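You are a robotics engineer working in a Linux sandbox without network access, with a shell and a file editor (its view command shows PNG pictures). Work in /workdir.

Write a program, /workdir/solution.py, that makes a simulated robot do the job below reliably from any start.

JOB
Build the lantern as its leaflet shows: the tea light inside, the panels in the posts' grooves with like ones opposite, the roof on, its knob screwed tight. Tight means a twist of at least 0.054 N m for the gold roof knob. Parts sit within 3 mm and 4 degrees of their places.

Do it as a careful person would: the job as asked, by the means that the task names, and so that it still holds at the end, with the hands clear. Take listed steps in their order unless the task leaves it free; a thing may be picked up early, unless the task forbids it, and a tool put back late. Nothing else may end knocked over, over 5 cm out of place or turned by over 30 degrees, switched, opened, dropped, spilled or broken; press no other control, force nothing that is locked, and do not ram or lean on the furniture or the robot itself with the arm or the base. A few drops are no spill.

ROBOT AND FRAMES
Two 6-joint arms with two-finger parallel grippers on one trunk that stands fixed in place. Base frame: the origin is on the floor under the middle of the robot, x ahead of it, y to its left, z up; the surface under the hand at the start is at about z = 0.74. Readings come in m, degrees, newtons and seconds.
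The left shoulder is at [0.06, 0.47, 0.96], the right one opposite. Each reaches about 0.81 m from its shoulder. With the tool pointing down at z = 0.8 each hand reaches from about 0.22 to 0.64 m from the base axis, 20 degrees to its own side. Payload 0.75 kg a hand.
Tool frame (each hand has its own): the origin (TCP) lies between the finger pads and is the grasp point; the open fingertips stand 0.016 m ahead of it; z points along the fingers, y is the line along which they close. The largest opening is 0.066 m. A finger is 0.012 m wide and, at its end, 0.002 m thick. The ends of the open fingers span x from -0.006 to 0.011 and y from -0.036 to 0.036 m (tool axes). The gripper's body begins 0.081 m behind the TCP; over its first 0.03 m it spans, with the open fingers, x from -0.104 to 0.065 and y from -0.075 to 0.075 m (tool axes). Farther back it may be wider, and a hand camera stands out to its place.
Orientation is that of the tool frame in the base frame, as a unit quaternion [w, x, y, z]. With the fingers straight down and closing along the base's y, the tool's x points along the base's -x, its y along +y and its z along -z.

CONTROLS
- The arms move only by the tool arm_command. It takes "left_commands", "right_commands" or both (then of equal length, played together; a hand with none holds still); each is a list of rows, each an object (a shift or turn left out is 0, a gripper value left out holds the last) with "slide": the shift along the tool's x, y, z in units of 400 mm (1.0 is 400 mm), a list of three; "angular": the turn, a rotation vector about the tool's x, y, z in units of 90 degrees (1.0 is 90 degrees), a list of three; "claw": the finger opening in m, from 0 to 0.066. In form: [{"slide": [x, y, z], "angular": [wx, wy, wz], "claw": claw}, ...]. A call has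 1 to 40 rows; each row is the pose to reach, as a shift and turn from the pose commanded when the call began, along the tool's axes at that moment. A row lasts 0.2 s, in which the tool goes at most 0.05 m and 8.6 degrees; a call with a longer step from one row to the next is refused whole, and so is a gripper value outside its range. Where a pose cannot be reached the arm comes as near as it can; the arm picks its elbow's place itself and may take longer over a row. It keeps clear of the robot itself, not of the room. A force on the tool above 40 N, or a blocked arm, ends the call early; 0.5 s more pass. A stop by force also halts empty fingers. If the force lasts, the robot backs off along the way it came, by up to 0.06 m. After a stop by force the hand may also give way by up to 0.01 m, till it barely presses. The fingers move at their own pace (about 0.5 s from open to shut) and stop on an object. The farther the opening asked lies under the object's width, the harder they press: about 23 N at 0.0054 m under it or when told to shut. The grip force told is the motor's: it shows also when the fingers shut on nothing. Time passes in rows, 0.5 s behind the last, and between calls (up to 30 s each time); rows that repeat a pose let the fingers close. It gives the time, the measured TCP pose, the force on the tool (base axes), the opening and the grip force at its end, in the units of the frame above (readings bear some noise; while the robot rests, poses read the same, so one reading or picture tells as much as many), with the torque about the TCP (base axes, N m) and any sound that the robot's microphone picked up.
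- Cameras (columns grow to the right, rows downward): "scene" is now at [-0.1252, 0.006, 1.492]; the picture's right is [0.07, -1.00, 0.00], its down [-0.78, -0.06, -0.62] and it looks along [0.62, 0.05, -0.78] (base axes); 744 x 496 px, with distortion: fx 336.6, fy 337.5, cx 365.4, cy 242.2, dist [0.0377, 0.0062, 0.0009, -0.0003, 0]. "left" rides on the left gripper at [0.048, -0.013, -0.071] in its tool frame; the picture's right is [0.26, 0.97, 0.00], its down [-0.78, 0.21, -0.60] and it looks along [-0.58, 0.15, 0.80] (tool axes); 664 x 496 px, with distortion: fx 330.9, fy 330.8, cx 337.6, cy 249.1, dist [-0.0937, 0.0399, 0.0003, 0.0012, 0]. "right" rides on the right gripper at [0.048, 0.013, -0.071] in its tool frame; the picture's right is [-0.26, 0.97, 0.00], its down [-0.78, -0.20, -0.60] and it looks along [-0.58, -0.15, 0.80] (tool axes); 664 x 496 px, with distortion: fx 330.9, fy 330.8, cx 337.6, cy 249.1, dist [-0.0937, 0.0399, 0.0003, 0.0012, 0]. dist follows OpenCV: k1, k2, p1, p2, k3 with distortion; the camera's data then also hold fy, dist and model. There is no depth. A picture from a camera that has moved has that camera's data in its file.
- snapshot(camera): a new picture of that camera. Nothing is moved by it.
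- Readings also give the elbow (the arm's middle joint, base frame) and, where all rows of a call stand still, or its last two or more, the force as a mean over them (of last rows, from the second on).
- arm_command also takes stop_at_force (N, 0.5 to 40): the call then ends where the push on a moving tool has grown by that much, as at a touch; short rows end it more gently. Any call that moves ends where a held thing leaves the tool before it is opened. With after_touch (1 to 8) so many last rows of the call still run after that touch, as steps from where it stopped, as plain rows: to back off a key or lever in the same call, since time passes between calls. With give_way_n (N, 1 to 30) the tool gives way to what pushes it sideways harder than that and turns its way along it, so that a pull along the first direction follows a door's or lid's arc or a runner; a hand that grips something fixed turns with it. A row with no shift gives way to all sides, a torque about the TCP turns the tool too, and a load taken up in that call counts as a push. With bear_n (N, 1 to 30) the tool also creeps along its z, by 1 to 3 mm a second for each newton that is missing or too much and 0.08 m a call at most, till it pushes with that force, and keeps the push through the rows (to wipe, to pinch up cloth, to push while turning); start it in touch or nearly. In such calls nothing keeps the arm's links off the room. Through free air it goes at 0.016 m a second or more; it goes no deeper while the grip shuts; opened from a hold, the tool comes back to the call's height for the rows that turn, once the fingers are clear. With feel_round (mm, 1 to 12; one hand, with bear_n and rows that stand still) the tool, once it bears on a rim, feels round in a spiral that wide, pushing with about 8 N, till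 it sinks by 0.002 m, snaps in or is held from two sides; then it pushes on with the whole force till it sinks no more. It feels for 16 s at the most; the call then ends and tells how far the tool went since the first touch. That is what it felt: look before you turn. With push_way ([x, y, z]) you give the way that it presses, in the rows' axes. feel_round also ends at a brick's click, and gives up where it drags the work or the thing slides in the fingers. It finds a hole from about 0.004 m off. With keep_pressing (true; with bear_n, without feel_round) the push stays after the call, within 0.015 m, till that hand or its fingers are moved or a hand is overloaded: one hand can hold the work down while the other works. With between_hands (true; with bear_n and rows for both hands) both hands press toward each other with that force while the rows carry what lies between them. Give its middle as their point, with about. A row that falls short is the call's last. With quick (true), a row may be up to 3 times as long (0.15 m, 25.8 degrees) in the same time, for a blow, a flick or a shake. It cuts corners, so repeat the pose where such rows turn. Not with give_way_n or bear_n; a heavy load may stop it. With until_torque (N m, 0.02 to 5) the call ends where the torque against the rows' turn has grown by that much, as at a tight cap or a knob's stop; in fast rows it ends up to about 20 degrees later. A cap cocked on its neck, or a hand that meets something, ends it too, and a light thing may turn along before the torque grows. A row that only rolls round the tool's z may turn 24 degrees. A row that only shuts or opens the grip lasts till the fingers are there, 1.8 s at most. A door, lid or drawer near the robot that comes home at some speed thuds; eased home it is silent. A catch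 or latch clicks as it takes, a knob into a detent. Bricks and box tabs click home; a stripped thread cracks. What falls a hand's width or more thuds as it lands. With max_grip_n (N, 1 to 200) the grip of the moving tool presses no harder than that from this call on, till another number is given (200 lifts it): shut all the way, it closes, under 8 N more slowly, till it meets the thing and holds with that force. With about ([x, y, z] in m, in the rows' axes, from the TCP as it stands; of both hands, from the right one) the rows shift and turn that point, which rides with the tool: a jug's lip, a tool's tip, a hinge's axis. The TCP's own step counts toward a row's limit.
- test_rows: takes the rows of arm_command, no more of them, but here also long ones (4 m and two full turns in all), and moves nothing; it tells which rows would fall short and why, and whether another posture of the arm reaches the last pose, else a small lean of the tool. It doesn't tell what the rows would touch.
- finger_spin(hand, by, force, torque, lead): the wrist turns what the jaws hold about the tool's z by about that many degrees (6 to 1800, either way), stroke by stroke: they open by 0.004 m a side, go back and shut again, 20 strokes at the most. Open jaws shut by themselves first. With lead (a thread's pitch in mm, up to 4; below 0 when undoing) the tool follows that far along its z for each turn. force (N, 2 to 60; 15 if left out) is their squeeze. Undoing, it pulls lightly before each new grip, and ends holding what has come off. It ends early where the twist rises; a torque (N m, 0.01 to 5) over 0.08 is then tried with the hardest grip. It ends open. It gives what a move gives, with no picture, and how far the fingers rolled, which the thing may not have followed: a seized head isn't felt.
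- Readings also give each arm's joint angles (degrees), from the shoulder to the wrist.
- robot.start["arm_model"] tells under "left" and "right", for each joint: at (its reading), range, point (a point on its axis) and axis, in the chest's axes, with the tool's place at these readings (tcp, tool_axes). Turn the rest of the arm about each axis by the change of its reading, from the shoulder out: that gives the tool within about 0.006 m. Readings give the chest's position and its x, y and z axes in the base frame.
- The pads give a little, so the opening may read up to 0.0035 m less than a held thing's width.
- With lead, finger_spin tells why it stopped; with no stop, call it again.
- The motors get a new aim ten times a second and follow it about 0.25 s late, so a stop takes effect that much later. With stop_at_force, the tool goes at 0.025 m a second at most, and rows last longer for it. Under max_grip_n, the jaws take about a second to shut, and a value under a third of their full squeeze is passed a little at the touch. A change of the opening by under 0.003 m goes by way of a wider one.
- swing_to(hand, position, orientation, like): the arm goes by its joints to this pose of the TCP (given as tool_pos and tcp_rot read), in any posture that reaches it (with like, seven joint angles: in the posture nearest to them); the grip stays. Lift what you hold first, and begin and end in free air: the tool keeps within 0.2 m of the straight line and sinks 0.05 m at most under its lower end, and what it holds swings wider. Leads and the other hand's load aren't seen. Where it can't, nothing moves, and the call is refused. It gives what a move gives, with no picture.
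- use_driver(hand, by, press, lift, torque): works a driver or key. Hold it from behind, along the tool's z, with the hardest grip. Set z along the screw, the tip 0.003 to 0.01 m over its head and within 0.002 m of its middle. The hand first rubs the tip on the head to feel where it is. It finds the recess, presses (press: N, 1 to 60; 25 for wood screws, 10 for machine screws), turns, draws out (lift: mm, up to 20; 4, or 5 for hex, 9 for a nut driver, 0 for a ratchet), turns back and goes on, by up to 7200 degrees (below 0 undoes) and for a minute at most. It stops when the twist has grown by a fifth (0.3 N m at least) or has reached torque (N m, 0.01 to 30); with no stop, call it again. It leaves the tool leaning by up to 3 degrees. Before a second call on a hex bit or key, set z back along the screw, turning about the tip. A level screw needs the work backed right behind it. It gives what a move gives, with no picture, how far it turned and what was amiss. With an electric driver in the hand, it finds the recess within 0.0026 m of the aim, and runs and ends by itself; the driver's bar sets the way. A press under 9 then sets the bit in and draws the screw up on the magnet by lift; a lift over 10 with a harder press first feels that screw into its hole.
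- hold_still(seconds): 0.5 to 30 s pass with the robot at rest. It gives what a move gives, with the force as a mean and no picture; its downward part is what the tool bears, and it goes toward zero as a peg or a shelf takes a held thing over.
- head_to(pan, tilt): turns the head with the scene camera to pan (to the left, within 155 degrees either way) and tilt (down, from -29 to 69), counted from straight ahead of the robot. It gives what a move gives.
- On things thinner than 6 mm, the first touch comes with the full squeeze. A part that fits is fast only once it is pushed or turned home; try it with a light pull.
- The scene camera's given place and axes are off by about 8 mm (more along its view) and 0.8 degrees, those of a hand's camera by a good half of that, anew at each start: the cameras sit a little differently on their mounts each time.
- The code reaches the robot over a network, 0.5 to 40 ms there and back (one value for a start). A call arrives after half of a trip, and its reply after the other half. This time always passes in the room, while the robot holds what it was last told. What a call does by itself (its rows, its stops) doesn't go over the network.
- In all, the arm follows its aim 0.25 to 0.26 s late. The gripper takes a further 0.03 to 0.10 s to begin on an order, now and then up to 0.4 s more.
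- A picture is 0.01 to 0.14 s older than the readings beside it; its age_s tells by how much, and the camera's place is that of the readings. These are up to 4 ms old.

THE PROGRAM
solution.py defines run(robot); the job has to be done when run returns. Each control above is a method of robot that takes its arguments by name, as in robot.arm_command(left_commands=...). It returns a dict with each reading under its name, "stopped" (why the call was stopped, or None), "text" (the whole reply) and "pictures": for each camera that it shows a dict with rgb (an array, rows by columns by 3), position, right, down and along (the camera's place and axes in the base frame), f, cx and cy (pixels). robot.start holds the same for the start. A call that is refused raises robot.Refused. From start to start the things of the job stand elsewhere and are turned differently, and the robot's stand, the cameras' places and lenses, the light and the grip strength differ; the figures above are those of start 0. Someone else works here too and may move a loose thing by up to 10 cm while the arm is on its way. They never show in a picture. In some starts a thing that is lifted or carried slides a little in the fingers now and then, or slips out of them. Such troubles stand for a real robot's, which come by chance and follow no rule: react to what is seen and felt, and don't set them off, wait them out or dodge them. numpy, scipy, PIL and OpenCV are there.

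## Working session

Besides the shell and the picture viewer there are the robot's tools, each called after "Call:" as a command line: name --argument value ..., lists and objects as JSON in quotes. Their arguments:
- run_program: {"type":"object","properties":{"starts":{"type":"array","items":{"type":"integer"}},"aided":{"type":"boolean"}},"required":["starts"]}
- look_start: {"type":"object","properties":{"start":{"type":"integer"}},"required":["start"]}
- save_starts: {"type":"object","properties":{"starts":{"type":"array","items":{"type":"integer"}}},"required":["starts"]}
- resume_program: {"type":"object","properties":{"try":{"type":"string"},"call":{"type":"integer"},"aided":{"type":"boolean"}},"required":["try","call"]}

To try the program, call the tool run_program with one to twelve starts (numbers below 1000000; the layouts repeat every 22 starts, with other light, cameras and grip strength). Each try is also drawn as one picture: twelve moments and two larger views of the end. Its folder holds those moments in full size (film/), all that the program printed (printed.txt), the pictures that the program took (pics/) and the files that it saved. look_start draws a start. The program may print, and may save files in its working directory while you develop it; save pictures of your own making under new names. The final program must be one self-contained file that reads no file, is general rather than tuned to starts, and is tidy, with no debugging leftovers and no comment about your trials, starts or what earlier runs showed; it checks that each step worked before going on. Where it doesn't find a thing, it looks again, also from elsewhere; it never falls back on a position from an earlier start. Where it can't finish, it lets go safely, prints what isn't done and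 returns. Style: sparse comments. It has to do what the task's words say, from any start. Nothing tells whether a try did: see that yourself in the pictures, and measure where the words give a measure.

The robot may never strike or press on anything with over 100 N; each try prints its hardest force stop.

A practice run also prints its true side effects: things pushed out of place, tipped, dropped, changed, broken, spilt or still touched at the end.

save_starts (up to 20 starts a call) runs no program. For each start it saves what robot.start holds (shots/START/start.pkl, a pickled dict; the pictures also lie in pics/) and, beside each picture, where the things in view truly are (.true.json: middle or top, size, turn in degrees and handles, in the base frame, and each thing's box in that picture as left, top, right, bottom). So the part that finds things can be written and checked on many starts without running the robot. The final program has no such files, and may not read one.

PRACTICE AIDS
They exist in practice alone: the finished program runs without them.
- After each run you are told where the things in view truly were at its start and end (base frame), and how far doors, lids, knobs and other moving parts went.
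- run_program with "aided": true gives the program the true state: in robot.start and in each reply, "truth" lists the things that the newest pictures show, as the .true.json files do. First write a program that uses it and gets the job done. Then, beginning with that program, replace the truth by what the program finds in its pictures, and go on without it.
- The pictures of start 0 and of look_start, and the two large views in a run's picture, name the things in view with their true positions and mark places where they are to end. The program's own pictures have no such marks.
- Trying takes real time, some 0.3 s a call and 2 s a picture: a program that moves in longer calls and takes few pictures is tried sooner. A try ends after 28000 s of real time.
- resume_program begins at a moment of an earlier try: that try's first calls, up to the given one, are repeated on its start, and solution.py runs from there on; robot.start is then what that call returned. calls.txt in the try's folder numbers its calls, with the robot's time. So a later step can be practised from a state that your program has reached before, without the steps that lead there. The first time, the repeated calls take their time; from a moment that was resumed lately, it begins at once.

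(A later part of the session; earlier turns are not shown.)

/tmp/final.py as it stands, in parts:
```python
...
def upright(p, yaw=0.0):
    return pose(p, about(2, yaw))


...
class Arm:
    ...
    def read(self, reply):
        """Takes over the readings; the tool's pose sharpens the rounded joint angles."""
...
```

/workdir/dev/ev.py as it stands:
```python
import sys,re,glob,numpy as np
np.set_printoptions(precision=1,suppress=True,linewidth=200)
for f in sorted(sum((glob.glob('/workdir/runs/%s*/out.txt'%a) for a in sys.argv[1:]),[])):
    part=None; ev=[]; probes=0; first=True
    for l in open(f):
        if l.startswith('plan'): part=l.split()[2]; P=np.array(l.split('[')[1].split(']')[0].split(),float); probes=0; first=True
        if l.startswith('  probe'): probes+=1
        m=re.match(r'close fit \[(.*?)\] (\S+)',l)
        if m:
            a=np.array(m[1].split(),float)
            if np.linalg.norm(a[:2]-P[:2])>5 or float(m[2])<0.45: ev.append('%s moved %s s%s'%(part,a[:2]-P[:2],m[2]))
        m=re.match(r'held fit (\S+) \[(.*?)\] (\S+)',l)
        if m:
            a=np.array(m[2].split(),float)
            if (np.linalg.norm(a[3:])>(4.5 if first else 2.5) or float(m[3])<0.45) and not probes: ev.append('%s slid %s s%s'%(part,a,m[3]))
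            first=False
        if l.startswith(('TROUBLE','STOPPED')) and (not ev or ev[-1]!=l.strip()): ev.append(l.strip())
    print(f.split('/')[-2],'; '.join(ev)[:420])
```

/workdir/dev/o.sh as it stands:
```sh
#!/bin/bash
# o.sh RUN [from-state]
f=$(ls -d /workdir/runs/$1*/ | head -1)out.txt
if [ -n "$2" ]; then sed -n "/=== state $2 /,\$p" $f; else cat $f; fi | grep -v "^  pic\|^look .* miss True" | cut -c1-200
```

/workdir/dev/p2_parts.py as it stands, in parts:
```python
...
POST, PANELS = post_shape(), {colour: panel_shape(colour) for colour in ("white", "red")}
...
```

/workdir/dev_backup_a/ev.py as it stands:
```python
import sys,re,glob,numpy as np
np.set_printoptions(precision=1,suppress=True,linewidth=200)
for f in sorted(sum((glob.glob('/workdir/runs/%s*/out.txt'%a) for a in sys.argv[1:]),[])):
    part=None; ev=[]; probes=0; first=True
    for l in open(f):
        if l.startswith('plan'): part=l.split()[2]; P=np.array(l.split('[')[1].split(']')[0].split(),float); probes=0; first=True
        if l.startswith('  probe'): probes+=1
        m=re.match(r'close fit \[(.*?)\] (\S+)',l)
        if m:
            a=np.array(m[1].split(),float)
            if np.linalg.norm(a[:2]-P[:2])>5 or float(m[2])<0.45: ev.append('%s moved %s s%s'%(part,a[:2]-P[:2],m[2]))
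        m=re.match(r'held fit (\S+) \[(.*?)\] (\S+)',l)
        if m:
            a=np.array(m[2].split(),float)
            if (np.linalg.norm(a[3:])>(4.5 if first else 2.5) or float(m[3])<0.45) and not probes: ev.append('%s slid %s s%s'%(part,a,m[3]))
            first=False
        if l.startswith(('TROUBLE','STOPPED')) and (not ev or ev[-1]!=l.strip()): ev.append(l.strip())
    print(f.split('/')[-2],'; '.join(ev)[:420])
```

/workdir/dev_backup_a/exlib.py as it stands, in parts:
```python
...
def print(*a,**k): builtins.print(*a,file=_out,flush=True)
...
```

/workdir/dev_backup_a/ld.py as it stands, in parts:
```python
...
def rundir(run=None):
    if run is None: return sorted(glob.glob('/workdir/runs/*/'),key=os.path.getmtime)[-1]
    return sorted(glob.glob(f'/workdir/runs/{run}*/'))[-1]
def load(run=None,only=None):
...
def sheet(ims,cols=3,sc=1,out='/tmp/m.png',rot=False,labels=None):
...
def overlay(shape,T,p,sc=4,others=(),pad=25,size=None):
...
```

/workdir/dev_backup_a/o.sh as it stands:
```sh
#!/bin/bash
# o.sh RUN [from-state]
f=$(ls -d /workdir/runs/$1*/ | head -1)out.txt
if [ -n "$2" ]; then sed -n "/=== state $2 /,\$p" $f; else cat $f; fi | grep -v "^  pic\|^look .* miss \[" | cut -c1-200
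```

Call:
run_program --starts '[110,112,113,115,117,118,119,121]' --aided true

```text
start 110: the program ran to its end; ended at 758 s after 540 calls; force stops 0; side effects: none; picture: runs/040_start110/film.png
truly, at the start (base frame, m): battery tea light middle [0.46, -0.081, 0.771], turned 3.0 degrees; grooved corner post middle [0.41, -0.125, 0.809], turned 0.0 degrees; grooved corner post middle [0.41, -0.175, 0.809], turned 0.0 degrees; grooved corner post middle [0.41, -0.225, 0.809], turned 90.0 degrees; grooved corner post middle [0.41, -0.275, 0.809], turned -90.0 degrees; white snowflake panel middle [0.599, 0.17, 0.8], turned -90.0 degrees; red star panel middle [0.559, -0.25, 0.8], turned -90.0 degrees; white snowflake panel middle [0.599, -0.13, 0.8], turned -90.0 degrees; red star panel middle [0.559, 0.29, 0.8], turned -90.0 degrees; lantern roof middle [0.403, 0.241, 0.781], turned -149.0 degrees; gold roof knob middle [0.356, 0.063, 0.767], turned -175.0 degrees; blue project board middle [0.5, 0.02, 0.754], turned -90.0 degrees; lantern base middle [0.54, 0.02, 0.761], turned -90.0 degrees
truly, at the end (base frame, m): grooved corner post middle [0.494, -0.037, 0.813], turned -179.0 degrees; grooved corner post middle [0.493, 0.047, 0.813], turned 90.0 degrees; grooved corner post middle [0.578, 0.047, 0.813], turned -1.0 degrees; white snowflake panel middle [0.493, 0.004, 0.818], turned -90.0 degrees; red star panel middle [0.536, 0.047, 0.818], turned 179.0 degrees; lantern roof middle [0.536, 0.005, 0.892], turned -179.0 degrees; gold roof knob middle [0.536, 0.005, 0.93], turned 17.0 degrees; red mailer right front ear middle [0.375, 0.595, 0.741], turned to -0.0 degrees (shut 90.0, open 0.0); red mailer right wall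 top middle [0.46, 0.554, 0.741], turned to 0.0 degrees (shut 90.0, open 0.0); red mailer front wall middle [0.374, 0.71, 0.741], turned to 0.0 degrees (shut 90.0, open 0.0); red mailer right outer wall middle [0.46, 0.587, 0.741], turned to -0.0 degrees (shut 90.0, open 0.0); red mailer right inner wall middle [0.46, 0.522, 0.741], turned to 0.0 degrees (shut 90.0, open 0.0); red mailer middle [0.46, 0.71, 0.741], turned -90.0 degrees; red mailer right back ear middle [0.545, 0.595, 0.741], turned to 0.0 degrees (shut 90.0, open 0.0); red mailer left front ear middle [0.375, 0.825, 0.741], turned to -0.0 degrees (shut 90.0, open 0.0); address label middle [0.626, 0.46, 0.815], turned -90.0 degrees
truly, parts that move: red mailer right front ear turns from 90 (shut) to 0 (open) degrees: -0 at the start, -0 to -0 on the way, -0 at the end; red mailer right wall top turns from 90 (shut) to 0 (open) degrees: 0 at the start, 0 to 0 on the way, 0 at the end; red mailer right outer wall turns from 90 (shut) to 0 (open) degrees: -0 at the start, -0 to -0 on the way, -0 at the end; red mailer right inner wall turns from 90 (shut) to 0 (open) degrees: 0 at the start, 0 to 0 on the way, 0 at the end; red mailer front wall turns from 90 (shut) to 0 (open) degrees: 0 at the start, 0 to 0 on the way, 0 at the end; red mailer right back ear turns from 90 (shut) to 0 (open) degrees: 0 at the start, 0 to 0 on the way, 0 at the end; red mailer left front ear turns from 90 (shut) to 0 (open) degrees: -0 at the start, -0 to -0 on the way, -0 at the end
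The lantern is built.

start 112: the program ran to its end; ended at 1753 s after 1551 calls; force stops 0; side effects: none; picture: runs/040_start112/film.png
truly, at the start (base frame, m): battery tea light middle [0.607, 0.207, 0.771], turned 91.0 degrees; grooved corner post middle [0.36, -0.175, 0.809], turned 0.0 degrees; grooved corner post middle [0.36, -0.225, 0.809], turned 0.0 degrees; grooved corner post middle [0.36, -0.275, 0.809], turned 90.0 degrees; grooved corner post middle [0.36, -0.325, 0.809], turned -90.0 degrees; white snowflake panel middle [0.549, 0.12, 0.8], turned -90.0 degrees; red star panel middle [0.509, -0.3, 0.8], turned -90.0 degrees; white snowflake panel middle [0.549, -0.18, 0.8], turned -90.0 degrees; red star panel middle [0.509, 0.24, 0.8], turned -90.0 degrees; lantern roof middle [0.378, 0.288, 0.781], turned -132.0 degrees; gold roof knob middle [0.372, 0.123, 0.767], turned -35.0 degrees; blue project board middle [0.45, -0.03, 0.754], turned -90.0 degrees; lantern base middle [0.49, -0.03, 0.761], turned -90.0 degrees; lantern leaflet middle [0.768, -0.133, 0.873], turned -80.0 degrees; address label middle [0.576, 0.41, 0.815], turned -90.0 degrees
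truly, at the end (base frame, m): battery tea light middle [0.483, -0.045, 0.783], turned 178.0 degrees; grooved corner post middle [0.441, -0.086, 0.813], turned -180.0 degrees; grooved corner post middle [0.398, 0.07, 0.76], turned 65.0 degrees; grooved corner post middle [0.525, -0.086, 0.813], turned -90.0 degrees; grooved corner post middle [0.583, 0.043, 0.76], turned -32.0 degrees; white snowflake panel middle [0.529, -0.043, 0.818], turned -96.0 degrees; red star panel middle [0.483, -0.086, 0.818], turned 0.0 degrees; white snowflake panel middle [0.439, -0.045, 0.818], turned -86.0 degrees; red star panel middle [0.503, 0.228, 0.8], turned -90.0 degrees; lantern roof middle [0.373, 0.271, 0.781], turned -131.0 degrees; gold roof knob middle [0.364, 0.111, 0.767], turned -36.0 degrees; red mailer right front ear middle [0.325, 0.545, 0.741], turned to -0.0 degrees (shut 90.0, open 0.0); red mailer front wall middle [0.324, 0.66, 0.741], turned to 0.0 degrees (shut 90.0, open 0.0); red mailer right outer wall middle [0.41, 0.537, 0.741], turned to -0.0 degrees (shut 90.0, open 0.0); red mailer right wall top middle [0.41, 0.504, 0.741], turned to 0.0 degrees (shut 90.0, open 0.0); red mailer right inner wall middle [0.41, 0.472, 0.741], turned to 0.0 degrees (shut 90.0, open 0.0)
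truly, parts that move: red mailer right front ear turns from 90 (shut) to 0 (open) degrees: -0 at the start, -0 to -0 on the way, -0 at the end; red mailer front wall turns from 90 (shut) to 0 (open) degrees: 0 at the start, 0 to 0 on the way, 0 at the end; red mailer right outer wall turns from 90 (shut) to 0 (open) degrees: -0 at the start, -0 to -0 on the way, -0 at the end; red mailer right wall top turns from 90 (shut) to 0 (open) degrees: 0 at the start, 0 to 0 on the way, 0 at the end; red mailer right inner wall turns from 90 (shut) to 0 (open) degrees: 0 at the start, 0 to 0 on the way, 0 at the end; red mailer right back ear turns from 90 (shut) to 0 (open) degrees: 0 at the start, 0 to 0 on the way, 0 at the end
Trying again: the panel is not in its place
Trying again: the panel is not in its place
Trying again: the panel is not in its place
Trying again: the panel does not go in
Trying again: the panel does not go in
Trying again: the panel does not go in
Trying again: the panel does not go in
Trying again: the panel does not go in
Trying again: the panel does not go in
Trying again: the panel does not go in
Trying again: the panel does not go in
Gave up: the panel could not be placed
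Not in place: panel, roof, knob

start 113: the program ran to its end; ended at 687 s after 462 calls; force stops 0; side effects: none; picture: runs/040_start113/film.png
truly, at the start (base frame, m): battery tea light middle [0.31, 0.047, 0.771], turned -52.0 degrees; grooved corner post middle [0.36, -0.175, 0.809], turned 0.0 degrees; grooved corner post middle [0.36, -0.225, 0.809], turned 0.0 degrees; grooved corner post middle [0.36, -0.275, 0.809], turned 90.0 degrees; grooved corner post middle [0.36, -0.325, 0.809], turned -90.0 degrees; white snowflake panel middle [0.549, 0.12, 0.8], turned -90.0 degrees; red star panel middle [0.509, -0.3, 0.8], turned -90.0 degrees; white snowflake panel middle [0.549, -0.18, 0.8], turned -90.0 degrees; red star panel middle [0.509, 0.24, 0.8], turned -90.0 degrees; lantern roof middle [0.404, 0.248, 0.781], turned 79.0 degrees; gold roof knob middle [0.614, -0.083, 0.767], turned -60.0 degrees; blue project board middle [0.45, -0.03, 0.754], turned -90.0 degrees; lantern base middle [0.49, -0.03, 0.761], turned -90.0 degrees
truly, at the end (base frame, m): grooved corner post middle [0.44, -0.094, 0.813], turned -180.0 degrees; grooved corner post middle [0.44, -0.01, 0.813], turned 91.0 degrees; grooved corner post middle [0.524, -0.01, 0.813], turned 1.0 degrees; white snowflake panel middle [0.44, -0.053, 0.818], turned -90.0 degrees; red star panel middle [0.483, -0.01, 0.818], turned 180.0 degrees; lantern roof middle [0.482, -0.052, 0.892], turned 1.0 degrees; gold roof knob middle [0.482, -0.052, 0.93], turned 152.0 degrees; red mailer right front ear middle [0.325, 0.545, 0.741], turned to -0.0 degrees (shut 90.0, open 0.0); red mailer front wall middle [0.324, 0.66, 0.741], turned to 0.0 degrees (shut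 90.0, open 0.0); red mailer right outer wall middle [0.41, 0.537, 0.741], turned to -0.0 degrees (shut 90.0, open 0.0); red mailer right wall top middle [0.41, 0.504, 0.741], turned to 0.0 degrees (shut 90.0, open 0.0); red mailer right inner wall middle [0.41, 0.472, 0.741], turned to 0.0 degrees (shut 90.0, open 0.0); red mailer middle [0.41, 0.66, 0.741], turned -90.0 degrees; red mailer right back ear middle [0.495, 0.545, 0.741], turned to 0.0 degrees (shut 90.0, open 0.0); red mailer left front ear middle [0.325, 0.775, 0.741], turned to -0.0 degrees (shut 90.0, open 0.0); red mailer back wall middle [0.496, 0.66, 0.741], turned to -0.0 degrees (shut 90.0, open 0.0)
truly, parts that move: red mailer right front ear turns from 90 (shut) to 0 (open) degrees: -0 at the start, -0 to -0 on the way, -0 at the end; red mailer front wall turns from 90 (shut) to 0 (open) degrees: 0 at the start, 0 to 0 on the way, 0 at the end; red mailer right outer wall turns from 90 (shut) to 0 (open) degrees: -0 at the start, -0 to -0 on the way, -0 at the end; red mailer right wall top turns from 90 (shut) to 0 (open) degrees: 0 at the start, 0 to 0 on the way, 0 at the end; red mailer right inner wall turns from 90 (shut) to 0 (open) degrees: 0 at the start, 0 to 0 on the way, 0 at the end; red mailer right back ear turns from 90 (shut) to 0 (open) degrees: 0 at the start, 0 to 0 on the way, 0 at the end; red mailer left front ear turns from 90 (shut) to 0 (open) degrees: -0 at the start, -0 to -0 on the way, -0 at the end; red mailer back wall turns from 90 (shut) to 0 (open) degrees: -0 at the start, -0 to -0 on the way, -0 at the end
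The lantern is built.

start 115: the program ran to its end; ended at 821 s after 609 calls; force stops 0; side effects: none; picture: runs/040_start115/film.png
truly, at the start (base frame, m): battery tea light middle [0.445, 0.147, 0.771], turned 145.0 degrees; grooved corner post middle [0.36, -0.175, 0.809], turned 0.0 degrees; grooved corner post middle [0.36, -0.225, 0.809], turned 0.0 degrees; grooved corner post middle [0.36, -0.275, 0.809], turned 90.0 degrees; grooved corner post middle [0.36, -0.325, 0.809], turned -90.0 degrees; white snowflake panel middle [0.549, 0.12, 0.8], turned -90.0 degrees; red star panel middle [0.509, -0.3, 0.8], turned -90.0 degrees; white snowflake panel middle [0.549, -0.18, 0.8], turned -90.0 degrees; red star panel middle [0.509, 0.24, 0.8], turned -90.0 degrees; lantern roof middle [0.378, 0.293, 0.781], turned -40.0 degrees; gold roof knob middle [0.441, -0.144, 0.767], turned -36.0 degrees; blue project board middle [0.45, -0.03, 0.754], turned -90.0 degrees; lantern base middle [0.49, -0.03, 0.761], turned -90.0 degrees; lantern leaflet middle [0.741, -0.129, 0.873], turned -93.0 degrees
truly, at the end (base frame, m): grooved corner post middle [0.442, -0.086, 0.813], turned -179.0 degrees; grooved corner post middle [0.442, -0.003, 0.813], turned 91.0 degrees; grooved corner post middle [0.526, -0.003, 0.813], turned 0.0 degrees; white snowflake panel middle [0.442, -0.045, 0.818], turned -90.0 degrees; red star panel middle [0.484, -0.002, 0.818], turned 180.0 degrees; lantern roof middle [0.484, -0.044, 0.892], turned -89.0 degrees; gold roof knob middle [0.484, -0.044, 0.93], turned 162.0 degrees; red mailer right front ear middle [0.325, 0.545, 0.741], turned to -0.0 degrees (shut 90.0, open 0.0); red mailer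 front wall middle [0.324, 0.66, 0.741], turned to 0.0 degrees (shut 90.0, open 0.0); red mailer right outer wall middle [0.41, 0.537, 0.741], turned to -0.0 degrees (shut 90.0, open 0.0); red mailer right wall top middle [0.41, 0.504, 0.741], turned to 0.0 degrees (shut 90.0, open 0.0); red mailer right inner wall middle [0.41, 0.472, 0.741], turned to 0.0 degrees (shut 90.0, open 0.0); red mailer middle [0.41, 0.66, 0.741], turned -90.0 degrees; red mailer right back ear middle [0.494, 0.545, 0.741], turned to 0.0 degrees (shut 90.0, open 0.0); red mailer left front ear middle [0.325, 0.775, 0.741], turned to -0.0 degrees (shut 90.0, open 0.0); red mailer back wall middle [0.496, 0.66, 0.741], turned to -0.0 degrees (shut 90.0, open 0.0)
truly, parts that move: red mailer right front ear turns from 90 (shut) to 0 (open) degrees: -0 at the start, -0 to -0 on the way, -0 at the end; red mailer front wall turns from 90 (shut) to 0 (open) degrees: 0 at the start, 0 to 0 on the way, 0 at the end; red mailer right outer wall turns from 90 (shut) to 0 (open) degrees: -0 at the start, -0 to -0 on the way, -0 at the end; red mailer right wall top turns from 90 (shut) to 0 (open) degrees: 0 at the start, 0 to 0 on the way, 0 at the end; red mailer right inner wall turns from 90 (shut) to 0 (open) degrees: 0 at the start, 0 to 0 on the way, 0 at the end; red mailer right back ear turns from 90 (shut) to 0 (open) degrees: 0 at the start, 0 to 0 on the way, 0 at the end; red mailer left front ear turns from 90 (shut) to 0 (open) degrees: -0 at the start, -0 to -0 on the way, -0 at the end; red mailer back wall turns from 90 (shut) to 0 (open) degrees: -0 at the start, -0 to -0 on the way, -0 at the end
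The lantern is built.

start 117: the program ran to its end; ended at 710 s after 498 calls; force stops 0; side effects: none; picture: runs/040_start117/film.png
truly, at the start (base frame, m): battery tea light middle [0.463, 0.179, 0.771], turned 41.0 degrees; grooved corner post middle [0.36, -0.075, 0.809], turned 0.0 degrees; grooved corner post middle [0.36, -0.125, 0.809], turned 0.0 degrees; grooved corner post middle [0.36, -0.175, 0.809], turned 90.0 degrees; grooved corner post middle [0.36, -0.225, 0.809], turned -90.0 degrees; white snowflake panel middle [0.549, 0.22, 0.8], turned -90.0 degrees; red star panel middle [0.509, -0.2, 0.8], turned -90.0 degrees; white snowflake panel middle [0.549, -0.08, 0.8], turned -90.0 degrees; red star panel middle [0.509, 0.34, 0.8], turned -90.0 degrees; lantern roof middle [0.336, 0.37, 0.781], turned 54.0 degrees; gold roof knob middle [0.603, 0.165, 0.767], turned 135.0 degrees; blue project board middle [0.45, 0.07, 0.754], turned -90.0 degrees; lantern base middle [0.49, 0.07, 0.761], turned -90.0 degrees
truly, at the end (base frame, m): grooved corner post middle [0.44, 0.005, 0.813], turned 180.0 degrees; grooved corner post middle [0.441, 0.089, 0.813], turned 90.0 degrees; grooved corner post middle [0.524, 0.089, 0.813], turned 1.0 degrees; white snowflake panel middle [0.44, 0.046, 0.818], turned -90.0 degrees; red star panel middle [0.483, 0.089, 0.818], turned 180.0 degrees; lantern roof middle [0.482, 0.047, 0.892], turned 1.0 degrees; gold roof knob middle [0.482, 0.047, 0.93], turned 105.0 degrees; red mailer right front ear middle [0.325, 0.645, 0.741], turned to -0.0 degrees (shut 90.0, open 0.0); red mailer right inner wall middle [0.41, 0.572, 0.741], turned to 0.0 degrees (shut 90.0, open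 0.0); red mailer right wall top middle [0.41, 0.604, 0.741], turned to 0.0 degrees (shut 90.0, open 0.0); red mailer right outer wall middle [0.41, 0.637, 0.741], turned to -0.0 degrees (shut 90.0, open 0.0); red mailer front wall middle [0.324, 0.76, 0.741], turned to 0.0 degrees (shut 90.0, open 0.0); address label middle [0.576, 0.51, 0.815], turned -90.0 degrees; red mailer right back ear middle [0.495, 0.645, 0.741], turned to 0.0 degrees (shut 90.0, open 0.0); red mailer middle [0.41, 0.76, 0.741], turned -90.0 degrees; red mailer back wall middle [0.496, 0.76, 0.741], turned to -0.0 degrees (shut 90.0, open 0.0)
truly, parts that move: red mailer right front ear turns from 90 (shut) to 0 (open) degrees: -0 at the start, -0 to -0 on the way, -0 at the end; red mailer right inner wall turns from 90 (shut) to 0 (open) degrees: 0 at the start, 0 to 0 on the way, 0 at the end; red mailer right wall top turns from 90 (shut) to 0 (open) degrees: 0 at the start, 0 to 0 on the way, 0 at the end; red mailer right outer wall turns from 90 (shut) to 0 (open) degrees: -0 at the start, -0 to -0 on the way, -0 at the end; red mailer front wall turns from 90 (shut) to 0 (open) degrees: 0 at the start, 0 to 0 on the way, 0 at the end; red mailer right back ear turns from 90 (shut) to 0 (open) degrees: 0 at the start, 0 to 0 on the way, 0 at the end; red mailer back wall turns from 90 (shut) to 0 (open) degrees: -0 at the start, -0 to -0 on the way, -0 at the end
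The lantern is built.

start 118: the program ran to its end; ended at 724 s after 493 calls; force stops 0; side effects: none; picture: runs/040_start118/film.png
truly, at the start (base frame, m): battery tea light middle [0.318, -0.082, 0.765], turned -173.0 degrees; grooved corner post middle [0.41, -0.125, 0.809], turned 0.0 degrees; grooved corner post middle [0.41, -0.175, 0.809], turned 0.0 degrees; grooved corner post middle [0.41, -0.225, 0.809], turned 90.0 degrees; grooved corner post middle [0.41, -0.275, 0.809], turned -90.0 degrees; white snowflake panel middle [0.599, 0.17, 0.8], turned -90.0 degrees; red star panel middle [0.559, -0.25, 0.8], turned -90.0 degrees; white snowflake panel middle [0.599, -0.13, 0.8], turned -90.0 degrees; red star panel middle [0.559, 0.29, 0.8], turned -90.0 degrees; lantern roof middle [0.391, 0.241, 0.781], turned 175.0 degrees; gold roof knob middle [0.506, 0.137, 0.767], turned 137.0 degrees; blue project board middle [0.5, 0.02, 0.754], turned -90.0 degrees; lantern base middle [0.54, 0.02, 0.761], turned -90.0 degrees; address label middle [0.626, 0.46, 0.815], turned -90.0 degrees; red mailer right inner wall middle [0.46, 0.522, 0.741], turned to 0.0 degrees (shut 90.0, open 0.0)
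truly, at the end (base frame, m): grooved corner post middle [0.491, -0.033, 0.813], turned 178.0 degrees; grooved corner post middle [0.492, 0.051, 0.813], turned 88.0 degrees; grooved corner post middle [0.576, 0.05, 0.813], turned -1.0 degrees; white snowflake panel middle [0.492, 0.009, 0.818], turned -91.0 degrees; red star panel middle [0.535, 0.051, 0.818], turned 179.0 degrees; lantern roof middle [0.533, 0.009, 0.892], turned 179.0 degrees; gold roof knob middle [0.533, 0.009, 0.93], turned 120.0 degrees; red mailer right front ear middle [0.375, 0.595, 0.741], turned to -0.0 degrees (shut 90.0, open 0.0); red mailer right wall top middle [0.46, 0.554, 0.741], turned to 0.0 degrees (shut 90.0, open 0.0); red mailer front wall middle [0.374, 0.71, 0.741], turned to 0.0 degrees (shut 90.0, open 0.0); red mailer right inner wall middle [0.46, 0.522, 0.741], turned to 0.0 degrees (shut 90.0, open 0.0); red mailer right outer wall middle [0.46, 0.587, 0.741], turned to -0.0 degrees (shut 90.0, open 0.0); red mailer middle [0.46, 0.71, 0.741], turned -90.0 degrees; red mailer right back ear middle [0.545, 0.595, 0.741], turned to 0.0 degrees (shut 90.0, open 0.0); red mailer left front ear middle [0.375, 0.825, 0.741], turned to -0.0 degrees (shut 90.0, open 0.0); address label middle [0.626, 0.46, 0.815], turned -90.0 degrees
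truly, parts that move: red mailer right inner wall turns from 90 (shut) to 0 (open) degrees: 0 at the start, 0 to 0 on the way, 0 at the end; red mailer right front ear turns from 90 (shut) to 0 (open) degrees: -0 at the start, -0 to -0 on the way, -0 at the end; red mailer front wall turns from 90 (shut) to 0 (open) degrees: 0 at the start, 0 to 0 on the way, 0 at the end; red mailer right wall top turns from 90 (shut) to 0 (open) degrees: 0 at the start, 0 to 0 on the way, 0 at the end; red mailer right outer wall turns from 90 (shut) to 0 (open) degrees: -0 at the start, -0 to -0 on the way, -0 at the end; red mailer right back ear turns from 90 (shut) to 0 (open) degrees: 0 at the start, 0 to 0 on the way, 0 at the end; red mailer left front ear turns from 90 (shut) to 0 (open) degrees: -0 at the start, -0 to -0 on the way, -0 at the end
The lantern is built.

start 119: the program ran to its end; ended at 691 s after 480 calls; force stops 0; side effects: none; picture: runs/040_start119/film.png
truly, at the start (base frame, m): battery tea light middle [0.388, 0.087, 0.771], turned -37.0 degrees; grooved corner post middle [0.36, -0.075, 0.809], turned 0.0 degrees; grooved corner post middle [0.36, -0.125, 0.809], turned 0.0 degrees; grooved corner post middle [0.36, -0.175, 0.809], turned 90.0 degrees; grooved corner post middle [0.36, -0.225, 0.809], turned -90.0 degrees; white snowflake panel middle [0.549, 0.22, 0.8], turned -90.0 degrees; red star panel middle [0.509, -0.2, 0.8], turned -90.0 degrees; white snowflake panel middle [0.549, -0.08, 0.8], turned -90.0 degrees; red star panel middle [0.509, 0.34, 0.8], turned -90.0 degrees; lantern roof middle [0.33, 0.327, 0.781], turned -77.0 degrees; gold roof knob middle [0.436, -0.133, 0.767], turned -48.0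 degrees; blue project board middle [0.45, 0.07, 0.754], turned -90.0 degrees; lantern base middle [0.49, 0.07, 0.761], turned -90.0 degrees
truly, at the end (base frame, m): grooved corner post middle [0.438, 0.006, 0.813], turned -180.0 degrees; grooved corner post middle [0.438, 0.09, 0.813], turned 90.0 degrees; grooved corner post middle [0.522, 0.09, 0.813], turned 1.0 degrees; white snowflake panel middle [0.437, 0.048, 0.818], turned -90.0 degrees; red star panel middle [0.48, 0.091, 0.818], turned 180.0 degrees; lantern roof middle [0.48, 0.048, 0.892], turned -179.0 degrees; gold roof knob middle [0.48, 0.048, 0.93], turned 75.0 degrees; red mailer right front ear middle [0.325, 0.645, 0.741], turned to -0.0 degrees (shut 90.0, open 0.0); red mailer right inner wall middle [0.41, 0.572, 0.741], turned to 0.0 degrees (shut 90.0, open 0.0); red mailer right wall top middle [0.41, 0.604, 0.741], turned to 0.0 degrees (shut 90.0, open 0.0); red mailer right outer wall middle [0.41, 0.637, 0.741], turned to -0.0 degrees (shut 90.0, open 0.0); red mailer front wall middle [0.324, 0.76, 0.741], turned to 0.0 degrees (shut 90.0, open 0.0); red mailer right back ear middle [0.495, 0.645, 0.741], turned to 0.0 degrees (shut 90.0, open 0.0); address label middle [0.576, 0.51, 0.815], turned -90.0 degrees; red mailer middle [0.41, 0.76, 0.741], turned -90.0 degrees; red mailer back wall middle [0.496, 0.76, 0.741], turned to -0.0 degrees (shut 90.0, open 0.0)
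truly, parts that move: red mailer right front ear turns from 90 (shut) to 0 (open) degrees: -0 at the start, -0 to -0 on the way, -0 at the end; red mailer right inner wall turns from 90 (shut) to 0 (open) degrees: 0 at the start, 0 to 0 on the way, 0 at the end; red mailer right wall top turns from 90 (shut) to 0 (open) degrees: 0 at the start, 0 to 0 on the way, 0 at the end; red mailer right outer wall turns from 90 (shut) to 0 (open) degrees: -0 at the start, -0 to -0 on the way, -0 at the end; red mailer front wall turns from 90 (shut) to 0 (open) degrees: 0 at the start, 0 to 0 on the way, 0 at the end; red mailer right back ear turns from 90 (shut) to 0 (open) degrees: 0 at the start, 0 to 0 on the way, 0 at the end; red mailer back wall turns from 90 (shut) to 0 (open) degrees: -0 at the start, -0 to -0 on the way, -0 at the end
The lantern is built.

start 121: the program ran to its end; ended at 663 s after 462 calls; force stops 0; side effects: none; picture: runs/040_start121/film.png
truly, at the start (base frame, m): battery tea light middle [0.407, 0.133, 0.771], turned -171.0 degrees; grooved corner post middle [0.31, -0.125, 0.809], turned 0.0 degrees; grooved corner post middle [0.31, -0.175, 0.809], turned 0.0 degrees; grooved corner post middle [0.31, -0.225, 0.809], turned 90.0 degrees; grooved corner post middle [0.31, -0.275, 0.809], turned -90.0 degrees; white snowflake panel middle [0.499, 0.17, 0.8], turned -90.0 degrees; red star panel middle [0.459, -0.25, 0.8], turned -90.0 degrees; white snowflake panel middle [0.499, -0.13, 0.8], turned -90.0 degrees; red star panel middle [0.459, 0.29, 0.8], turned -90.0 degrees; lantern roof middle [0.354, 0.272, 0.781], turned 34.0 degrees; gold roof knob middle [0.423, -0.179, 0.767], turned 21.0 degrees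; lantern base middle [0.44, 0.02, 0.761], turned -90.0 degrees; blue project board middle [0.4, 0.02, 0.754], turned -90.0 degrees; lantern leaflet middle [0.704, 0.088, 0.873], turned -90.0 degrees
truly, at the end (base frame, m): grooved corner post middle [0.389, -0.038, 0.813], turned -180.0 degrees; grooved corner post middle [0.39, 0.046, 0.813], turned 90.0 degrees; grooved corner post middle [0.474, 0.045, 0.813], turned 1.0 degrees; white snowflake panel middle [0.39, 0.003, 0.818], turned -91.0 degrees; red star panel middle [0.433, 0.046, 0.818], turned 180.0 degrees; lantern roof middle [0.432, 0.003, 0.892], turned 0.0 degrees; gold roof knob middle [0.432, 0.003, 0.93], turned 10.0 degrees; red mailer right front ear middle [0.275, 0.595, 0.741], turned to -0.0 degrees (shut 90.0, open 0.0); red mailer right wall top middle [0.36, 0.554, 0.741], turned to 0.0 degrees (shut 90.0, open 0.0); red mailer right outer wall middle [0.36, 0.587, 0.741], turned to -0.0 degrees (shut 90.0, open 0.0); red mailer right inner wall middle [0.36, 0.522, 0.741], turned to 0.0 degrees (shut 90.0, open 0.0); red mailer front wall middle [0.274, 0.71, 0.741], turned to 0.0 degrees (shut 90.0, open 0.0); red mailer right back ear middle [0.445, 0.595, 0.741], turned to 0.0 degrees (shut 90.0, open 0.0); red mailer middle [0.36, 0.71, 0.741], turned -90.0 degrees; address label middle [0.526, 0.46, 0.815], turned -90.0 degrees; red mailer back wall middle [0.446, 0.71, 0.741], turned to -0.0 degrees (shut 90.0, open 0.0)
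truly, parts that move: red mailer right front ear turns from 90 (shut) to 0 (open) degrees: -0 at the start, -0 to -0 on the way, -0 at the end; red mailer right wall top turns from 90 (shut) to 0 (open) degrees: 0 at the start, 0 to 0 on the way, 0 at the end; red mailer right outer wall turns from 90 (shut) to 0 (open) degrees: -0 at the start, -0 to -0 on the way, -0 at the end; red mailer right inner wall turns from 90 (shut) to 0 (open) degrees: 0 at the start, 0 to 0 on the way, 0 at the end; red mailer front wall turns from 90 (shut) to 0 (open) degrees: 0 at the start, 0 to 0 on the way, 0 at the end; red mailer right back ear turns from 90 (shut) to 0 (open) degrees: 0 at the start, 0 to 0 on the way, 0 at the end; red mailer back wall turns from 90 (shut) to 0 (open) degrees: -0 at the start, -0 to -0 on the way, -0 at the end
The lantern is built.
```

```bash
cd /workdir/dev; python3 ev.py 040; ./o.sh 040_start112 panel6 | grep -v "hover\|carry" | head -90 | cut -c1-190
```

```text
040_start110 panel slid [ 0.3  1.9  0.1  2.4 -0.2  1. ] s0.884; roof moved [5.9 3.5] s0.941
040_start112 TROUBLE the panel is not in its place; TROUBLE the panel does not go in; STOPPED build the panel could not be placed
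040_start113 tea moved [-0.7  5.1] s0.962; panel slid [ 0.2  3.   0.1  4.2 -0.1  1.5] s0.852
040_start115 roof moved [5.5 1.3] s0.903; TROUBLE out of reach knob; knob slid [ 5.1 -0.2  0.1 -1.1 -1.4 -5.6] s0.833
040_start117 roof moved [9.5 3.2] s0.971
040_start118 TROUBLE out of reach knob
040_start119 panel slid [ 0.5  0.8  0.  -0.6 -0.2  2.8] s0.843; panel slid [-0.2 -0.3  0.1 -0.6 -0.2  2.7] s0.907; roof moved [10.8  5.9] s0.945
040_start121 
=== state panel6 call 286 t 432.6
plan right panel 2.192 [100.13 150.18   0.     0.01   1.24] -> [81.41 -0.52 18.   -0.19  0.  ] lean -20.0 q [19. 25. 97. 26. 53. 95.] [ 0.  0. 76.]
close fit [100.94 149.61   0.02   0.02   4.06] 0.949 160.326
width 1.2 [ 0.17 -0.13 -0.22  0.45  0.95  0.52]
    TRUE panel(-41 1 z18 y-91 t0) 
held fit 3.5 [ 0.07  0.2  -0.1   0.32  0.25 -0.59] 0.982 104.15
    TRUE panel(40 0 z144 y-90 t0) 
held fit 3.5 [ 0.08 -0.02 -0.18  0.02  0.21 -0.63] 0.912 105.319
refit [0. 0. 0. 0. 0. 0.] 0.0 0.0
refit [0.02 0.26 0.16 0.08 0.03 0.  ] 0.823 40.273
    TRUE panel(42 1 z119 y-91 t0) 
held fit 3.5 [ 0.07 -0.06 -0.02 -0.01 -0.01 -0.32] 0.916 103.452
refit [0. 0. 0. 0. 0. 0.] 0.0 0.0
refit [0.03 0.27 0.07 0.25 0.02 0.  ] 0.884 26.744
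  probe [ 0.13  0.04  0.47 -0.61  1.01  0.82] 3.9 [1. 1. 3.]
    TRUE panel(41 1 z112 y-91 t0) 
held fit 3.5 [-0.02  0.02 -0.03 -0.06  0.11 -0.26] 0.919 100.796
refit [0. 0. 0. 0. 0. 0.] 0.0 0.0
refit [-0.1   0.11 -0.07  0.21  0.09  0.  ] 0.89 27.85
slip 0.292 [ 0.    0.    0.3  -0.19  0.17  0.  ]
  press 3 [ 0.2  -0.2   0.62  0.55 -0.43  1.7 ] [-3. -1.  7.]
    TRUE light(0 -1 z12 y179 t0) post(-41 -43 z5 y180 t0) post(-42 41 z5 y91 t0) post(42 -41 z5 y-89 t1) post(41 43 z5 y0 t0) panel(42 1 z18 y-90 t0) panel(-41 0 z18 y-90 t0) 
held fit 3.5 [ 0.34  0.48  0.59  0.76 -0.88 -0.31] 0.973 58.0
  press 7 [0.81 0.06 0.28 0.99 0.35 2.25] [-3. -1. 13.]
    TRUE post(43 42 z5 y-1 t0) panel(42 0 z18 y-91 t1) 
held fit 3.5 [ 0.87  0.4   0.33  0.5  -1.17  0.11] 0.96 54.0
    TRUE panel(42 0 z18 y-91 t0) 
check panel [0.   0.6  0.49 0.35 0.09 5.25] 0.911 123.87
TROUBLE the panel is not in its place
local fit [83.17 -0.2  17.68 -0.67  0.47] 0.964 102.191
local fit [82.71 -0.53 17.66 -0.64  0.35] 0.96 101.149
local fit [101.75 149.89   0.27   0.49   6.86] 0.077 145.294
found panel [83.17 -0.2  17.68 -0.67  0.47] 0.964
=== state panel7 call 325 t 472.2
plan right panel 1.855 [  60.33 -270.13    0.     -0.16    1.47] -> [ 39.27 -42.39  18.    89.81   0.  ] lean -15.0 q [  29.   13.  116.  -10.   39. -142.] [ 0.  0. 76.]
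close fit [  60.85 -269.92    0.01   -0.03    4.15] 1.006 87.208
width 1.4 [-0.02  0.04  0.08 -0.01  0.87 -1.12]
held fit 3.5 [ 0.13 -0.09 -0.18 -0.21  0.03 -0.29] 0.86 123.02
    TRUE panel(-2 -42 z145 y0 t1) 
held fit 3.5 [ 0.06 -0.04 -0.03 -0.07  0.11 -0.66] 0.946 124.078
refit [-0.18  0.18 -0.24  0.08  0.12  0.  ] 0.812 30.61
refit [-0.08  0.03 -0.03  0.05  0.16  0.  ] 0.878 15.036
    TRUE panel(0 -42 z121 y0 t0) 
held fit 3.5 [ 0.05 -0.04 -0.03 -0.1   0.03 -0.48] 0.939 123.152
refit [-0.07  0.16  0.05  0.07  0.1   0.  ] 0.839 30.127
refit [ 0. -0. -0. -0. -0.  0.] 0.0 0.0
  probe [ 0.22  0.16  0.15 -0.45  0.12 -0.87] 3.3 [1. 0. 3.]
    TRUE panel(0 -42 z111 y0 t0) 
held fit 3.5 [ 0.03  0.1   0.01  0.2  -0.01 -0.14] 0.941 118.756
refit [-0.04  0.17  0.08  0.07  0.09  0.  ] 0.854 32.05
refit [ 0. -0. -0. -0. -0.  0.] 0.0 0.0
slip 0.299 [ 0.    0.   -0.05  0.01 -0.03  0.  ]
  press 3 [-0.08 -0.01 -0.04  0.82 -0.54  1.12] [-3. -0.  9.]
    TRUE panel(42 0 z18 y-90 t0) panel(1 -42 z18 y-1 t0) 
check panel [-0.08 -0.06 -0.16 -0.   -0.8   3.44] 0.876 117.833
TROUBLE the panel is not in its place
local fit [ 39.58 -42.16  17.83  89.66   0.13] 0.789 154.653
local fit [ 39.28 -41.66  17.82  89.65   0.17] 0.787 154.586
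local fit [  60.32 -269.99   -0.03    0.61    4.26] 0.017 5.813
found panel [ 39.58 -42.16  17.83  89.66   0.13] 0.789
=== state panel8 call 359 t 513.2
plan right panel 2.384 [ 60.22 270.17   0.     0.06   1.26] -> [ 39.55  41.61  18.   -90.19   0.  ] lean -20.0 q [  41.   19.  107.  -18.   41. -124.] [ 0.  0. 76.]
close fit [ 59.23 269.4   -0.02  -0.03   4.06] 0.978 103.146
width 1.2 [ 0.15  0.13  0.09 -1.06  0.06 -1.76]
held fit 3.5 [-0.04 -0.06 -0.24 -0.07  0.39 -1.04] 0.916 116.674
    TRUE panel(3 42 z149 y179 t0) 
held fit 3.5 [ 0.28  0.19  0.14  0.23 -0.26 -0.77] 0.937 124.489
refit [0. 0. 0. 0. 0. 0.] 0.0 0.0
refit [-0.05  0.15 -0.    0.13  0.05  0.  ] 0.847 31.748
    TRUE panel(1 42 z120 y-180 t0) 
held fit 3.5 [ 0.04 -0.07 -0.03 -0.03  0.04 -0.44] 0.946 124.668
refit [0. 0. 0. 0. 0. 0.] 0.0 0.0
refit [0.02 0.17 0.25 0.07 0.09 0.  ] 0.896 33.697
  probe [-0.03  0.02  0.27 -0.95  0.03 -0.04] 2.6 [1. 0. 3.]
    TRUE panel(0 42 z111 y-180 t0) 
held fit 3.5 [ 0.06  0.07  0.    0.15  0.02 -0.15] 0.933 117.946
refit [0. 0. 0. 0. 0. 0.] 0.0 0.0
refit [-0.01  0.16  0.15  0.07  0.11  0.  ] 0.872 38.076
slip 0.255 [ 0.    0.    0.06 -0.02  0.04  0.  ]
  press 3 [ 0.39 -0.12  0.08  0.57  0.71  2.34] [-7. -4. 11.]
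    TRUE panel(1 -42 z18 y0 t0) panel(1 43 z18 y180 t1) 
held fit 3.5 [-0.49 -0.3   0.   -0.1   0.72 -0.8 ] 0.93 79.0
  press 7 [ 0.06 -0.04 -0.06  1.02  0.86  2.82] [-3. -1. 14.]
    TRUE post(-41 43 z5 y90 t1) post(43 43 z4 y0 t1) panel(43 0 z18 y-90 t0) panel(2 43 z18 y180 t1) 
held fit 3.5 [-0.67  0.18 -0.05  0.28  0.85 -0.13] 0.934 77.0
    TRUE post(-42 -43 z5 y180 t0) post(-42 42 z5 y89 t0) post(42 -43 z5 y-90 t0) post(42 42 z5 y0 t0) panel(42 -1 z18 y-90 t0) panel(1 -43 z18 y1 t0) panel(-42 -1 z18 y-89 t0) panel(2 43 z12
held fit 3.5 [ 1.21  0.07  0.08 -0.28 -1.54  0.23] 0.944 124.761
refit [0. 0. 0. 0. 0. 0.] 0.0 0.0
refit [ 0.11 -0.14  0.22 -0.05  0.01  0.  ] 0.897 36.743
    TRUE panel(1 43 z119 y180 t0) 
```

```bash
cd /workdir/dev; grep -n "^  pic\|^check\|TROUBLE\|=== state\|^held fit\|press" ../runs/040_start112/out.txt | sed -n '/state panel6/,$p' | grep -B1 "^[0-9]*:check\|TROUBLE" | head -30 | cut -c1-120; ./o.sh 040_start112 panel8 | grep -v "hover\|^refit" | sed -n '22,75p' | cut -c1-230; grep "^check" ../runs/040_start11[0235]/out.txt | grep panel | cut -c9-120
```

```text
402:  pic 62
404:check panel [0.   0.6  0.49 0.35 0.09 5.25] 0.911 123.87
405:TROUBLE the panel is not in its place
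--
455:  pic 70
457:check panel [-0.08 -0.06 -0.16 -0.   -0.8   3.44] 0.876 117.833
458:TROUBLE the panel is not in its place
--
726:held fit 3.5 [-0.42  0.32  0.14  0.44  0.45 -0.05] 0.92 79.0
728:TROUBLE the panel does not go in
--
969:held fit 3.5 [-0.4   0.04 -0.04  0.13  0.59 -0.24] 0.948 77.0
971:TROUBLE the panel does not go in
--
1215:held fit 3.5 [-0.81  0.02  0.11  0.08  1.   -0.19] 0.934 78.0
1217:TROUBLE the panel does not go in
--
1457:held fit 3.5 [-0.45  0.06 -0.02  0.15  0.63 -0.23] 0.923 82.0
1459:TROUBLE the panel does not go in
--
1704:held fit 3.5 [-0.87 -0.31 -0.05 -0.37  1.12 -0.13] 0.942 78.0
1706:TROUBLE the panel does not go in
--
1961:held fit 3.5 [-0.97 -0.24 -0.03 -0.2   1.24 -0.37] 0.939 78.0
1963:TROUBLE the panel does not go in
--
2203:held fit 3.5 [-0.11 -0.01 -0.08  0.04  0.19 -0.15] 0.943 75.0
2205:TROUBLE the panel does not go in
--
2458:held fit 3.5 [-0.28  0.17 -0.05  0.26  0.37 -0.1 ] 0.938 76.0
    TRUE panel(1 -42 z18 y0 t0) panel(1 43 z18 y180 t1) 
held fit 3.5 [-0.49 -0.3   0.   -0.1   0.72 -0.8 ] 0.93 79.0
  press 7 [ 0.06 -0.04 -0.06  1.02  0.86  2.82] [-3. -1. 14.]
    TRUE post(-41 43 z5 y90 t1) post(43 43 z4 y0 t1) panel(43 0 z18 y-90 t0) panel(2 43 z18 y180 t1) 
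held fit 3.5 [-0.67  0.18 -0.05  0.28  0.85 -0.13] 0.934 77.0
  carry 112.0 [-0.36 -0.1  -0.08  0.95 -0.43  0.8 ] [ 1.  1. -3.] 1.1
    TRUE post(-42 -43 z5 y180 t0) post(-42 42 z5 y89 t0) post(42 -43 z5 y-90 t0) post(42 42 z5 y0 t0) panel(42 -1 z18 y-90 t0) panel(1 -43 z18 y1 t0) panel(-42 -1 z18 y-89 t0) panel(2 43 z127 y-180 t0
held fit 3.5 [ 1.21  0.07  0.08 -0.28 -1.54  0.23] 0.944 124.761
    TRUE panel(1 43 z119 y180 t0) 
held fit 3.5 [-0.04 -0.02 -0.01 -0.01  0.03  0.04] 0.944 125.812
  carry 95.0 [ 0.02 -0.09  0.09 -1.28 -0.16 -0.56] [ 2. -1.  3.] 1.1
  probe [ 0.02 -0.09  0.09 -1.28 -0.16 -0.56] 2.1 [ 2. -1.  3.]
    TRUE panel(0 42 z109 y180 t0) 
held fit 3.5 [-0.    0.02  0.01  0.04 -0.02  0.07] 0.928 120.323
slip 0.096 [ 0.    0.    0.04 -0.03  0.02  0.  ]
  carry 80.0 [-0.21  0.37  0.33 -0.23 -0.28 -1.87] [0. 1. 3.] 1.1
  carry 60.0 [ 0.13  0.16  0.05 -0.2   1.19  1.52] [1. 0. 3.] 1.1
  carry 40.0 [ 0.04  0.23  0.52 -0.32  1.   -0.37] [-0.  1.  3.] 1.1
  carry 20.0 [0.37 0.03 0.19 0.27 1.21 0.88] [0. 1. 3.] 1.1
  carry 10.0 [0.42 0.03 0.03 0.1  0.58 1.74] [0. 1. 3.] 1.1
  carry 2.0 [ 0.27  0.23  0.   -0.55  0.68  0.9 ] [-0.  0.  8.] 1.1
  press 3 [0.35 0.08 0.15 0.15 1.33 2.76] [-4. -2.  9.]
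    TRUE post(-42 43 z5 y90 t1) post(42 42 z5 y0 t1) panel(42 -1 z18 y-91 t0) panel(1 -42 z18 y1 t0) panel(-42 -1 z18 y-90 t0) 
held fit 3.5 [-0.59 -0.02  0.02  0.16  0.81 -0.51] 0.925 79.0
  press 7 [-0.09 -0.07  0.03  0.92  1.01  3.19] [-3. -1. 13.]
    TRUE panel(43 -1 z18 y-91 t0) 
held fit 3.5 [-0.42  0.03 -0.03  0.05  0.56 -0.03] 0.935 77.0
  carry 112.0 [-0.39  0.08 -0.06  0.91 -1.4   1.78] [ 0. -0. -5.] 1.1
    TRUE post(-42 -43 z5 y-180 t0) panel(2 42 z128 y-180 t0) 
held fit 3.5 [ 1.04  0.16  0.03 -0.02 -1.36  0.26] 0.946 123.641
    TRUE panel(1 42 z117 y180 t1) 
held fit 3.5 [-0.02 -0.03 -0.02 -0.07 -0.02  0.08] 0.94 124.641
  carry 95.0 [-0.02  0.04  0.42  0.83  1.07  0.71] [1. 0. 3.] 1.1
  probe [-0.02  0.04  0.42  0.83  1.07  0.71] 2.5 [1. 0. 3.]
    TRUE panel(1 43 z110 y-180 t1) 
held fit 3.5 [-0.02  0.02 -0.   -0.01  0.09  0.13] 0.941 118.891
slip 0.172 [0.   0.   0.57 0.47 0.36 0.  ]
  carry 80.0 [0.23 0.   0.19 0.19 1.11 1.44] [0. 1. 2.] 1.1
  carry 60.0 [ 0.32  0.    0.41 -1.02  0.34 -0.3 ] [1. 2. 3.] 1.1
  carry 40.0 [ 0.16  0.34  0.21  0.05 -0.33 -1.8 ] [0. 1. 4.] 1.1
  carry 20.0 [-0.03  0.28  0.08 -0.62  0.58 -0.16] [1. 1. 2.] 1.1
  carry 10.0 [0.17 0.06 0.18 0.19 0.81 0.13] [0. 1. 4.] 1.1
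  carry 2.0 [ 0.33  0.07  0.06 -0.59  0.58  1.14] [0. 2. 5.] 1.1
  press 3 [ 0.56 -0.2   0.21  0.24  2.06  2.74] [-4. -3. 10.]
held fit 3.5 [-1.04  0.09 -0.08  0.22  1.31 -0.28] 0.93 79.0
  press 7 [-0.28 -0.56  0.06  1.47  1.72  3.12] [-4. -3. 17.]
    TRUE post(-42 44 z5 y90 t2) post(43 -42 z5 y-90 t1) post(44 43 z4 y0 t2) panel(43 -1 z18 y-91 t1) panel(1 44 z18 y180 t1) 
held fit 3.5 [-0.71  0.36  0.07  0.49  0.92 -0.09] 0.918 79.0
  carry 112.0 [-0.29 -0.14 -0.24  1.57 -1.62  0.19] [ 1.  1. -5.] 1.1
    TRUE post(-42 42 z5 y91 t0) panel(2 42 z126 y-180 t1) 
held fit 3.5 [ 1.79 -0.46  0.02 -0.71 -2.29  0.15] 0.951 123.689
    TRUE panel(0 42 z119 y-180 t0) 
held fit 3.5 [-0.03 -0.05 -0.01 -0.02  0.01  0.18] 0.944 124.685
  carry 95.0 [-0.02  0.24  0.2  -0.57  0.3  -0.92] [1. 0. 2.] 1.1
040_start110/out.txt:check panel [ 0.05  0.35  0.34  0.09 -0.   -0.18] 1.0 45.0
040_start110/out.txt:check panel [-0.   -0.26 -0.03 -0.07 -0.    0.16] 1.0 45.0
040_start110/out.txt:check panel [ 0.17  0.   -0.03 -0.   -0.05 -0.09] 1.0 42.0
040_start110/out.txt:check panel [-0.2  -0.    0.03  0.    0.05  0.12] 1.0 45.0
040_start112/out.txt:check panel [ 0.23  0.6   0.05  0.38 -0.11  4.54] 0.955 115.491
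040_start112/out.txt:check panel [0.   0.6  0.49 0.35 0.09 5.25] 0.911 123.87
040_start112/out.txt:check panel [-0.08 -0.06 -0.16 -0.   -0.8   3.44] 0.876 117.833
040_start113/out.txt:check panel [-0.    0.23 -0.03  0.06 -0.   -0.11] 1.0 45.0
040_start113/out.txt:check panel [ 0.   -0.23  0.02 -0.06  0.    0.12] 1.0 43.0
040_start113/out.txt:check panel [-0.12  0.01 -0.12 -0.    0.03  0.06] 0.983 40.0
040_start113/out.txt:check panel [-0.2  -0.    0.02 -0.    0.05  0.09] 0.997 45.0
040_start115/out.txt:check panel [-0.01  0.29 -0.12  0.08 -0.   -0.11] 1.0 44.0
040_start115/out.txt:check panel [ 0.07  0.5   0.62  0.13 -0.   -0.21] 1.0 43.0
040_start115/out.txt:check panel [-0.32  0.04 -0.38 -0.    0.09  0.15] 1.0 41.0
040_start115/out.txt:check panel [-0.21  0.02 -0.25 -0.    0.06  0.1 ] 1.0 45.0
```

```bash
cd /workdir/dev; cat > /tmp/v.py <<'E'
exec(open('ld.py').read().split("if __name__")[0])
P=load('040_start112',[59,62,70]); n=[int(l.split()[1]) for l in open(rundir('040_start113')+'out.txt').read().split('check panel')[1].split('\n') if l.startswith('  pic')][-1]
Q=load('040_start113',[n])[n]
ims=[]
for p in (P[62],Q):
    T=upright((0.082,0,0.018),0)
    ims.append(overlay(PANELS['white'],T,p,size=480,pad=60))
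    m=p.rgb.copy(); m[p.robot]=(m[p.robot]*0.5+[120,0,120]).astype(np.uint8); ims.append(m[::-1,::-1].copy())
    print(np.median(p.soft[400:480,20:200].reshape(-1,3),0), np.median(p.hue[400:480,20:200].reshape(-1,2),0))
sheet(ims,2,0.9)
E
python3 /tmp/v.py
```

```text
[53.27 54.94 55.72] [-0.01  0.03]
[45.85 45.33 47.52] [-0.    0.03]
```

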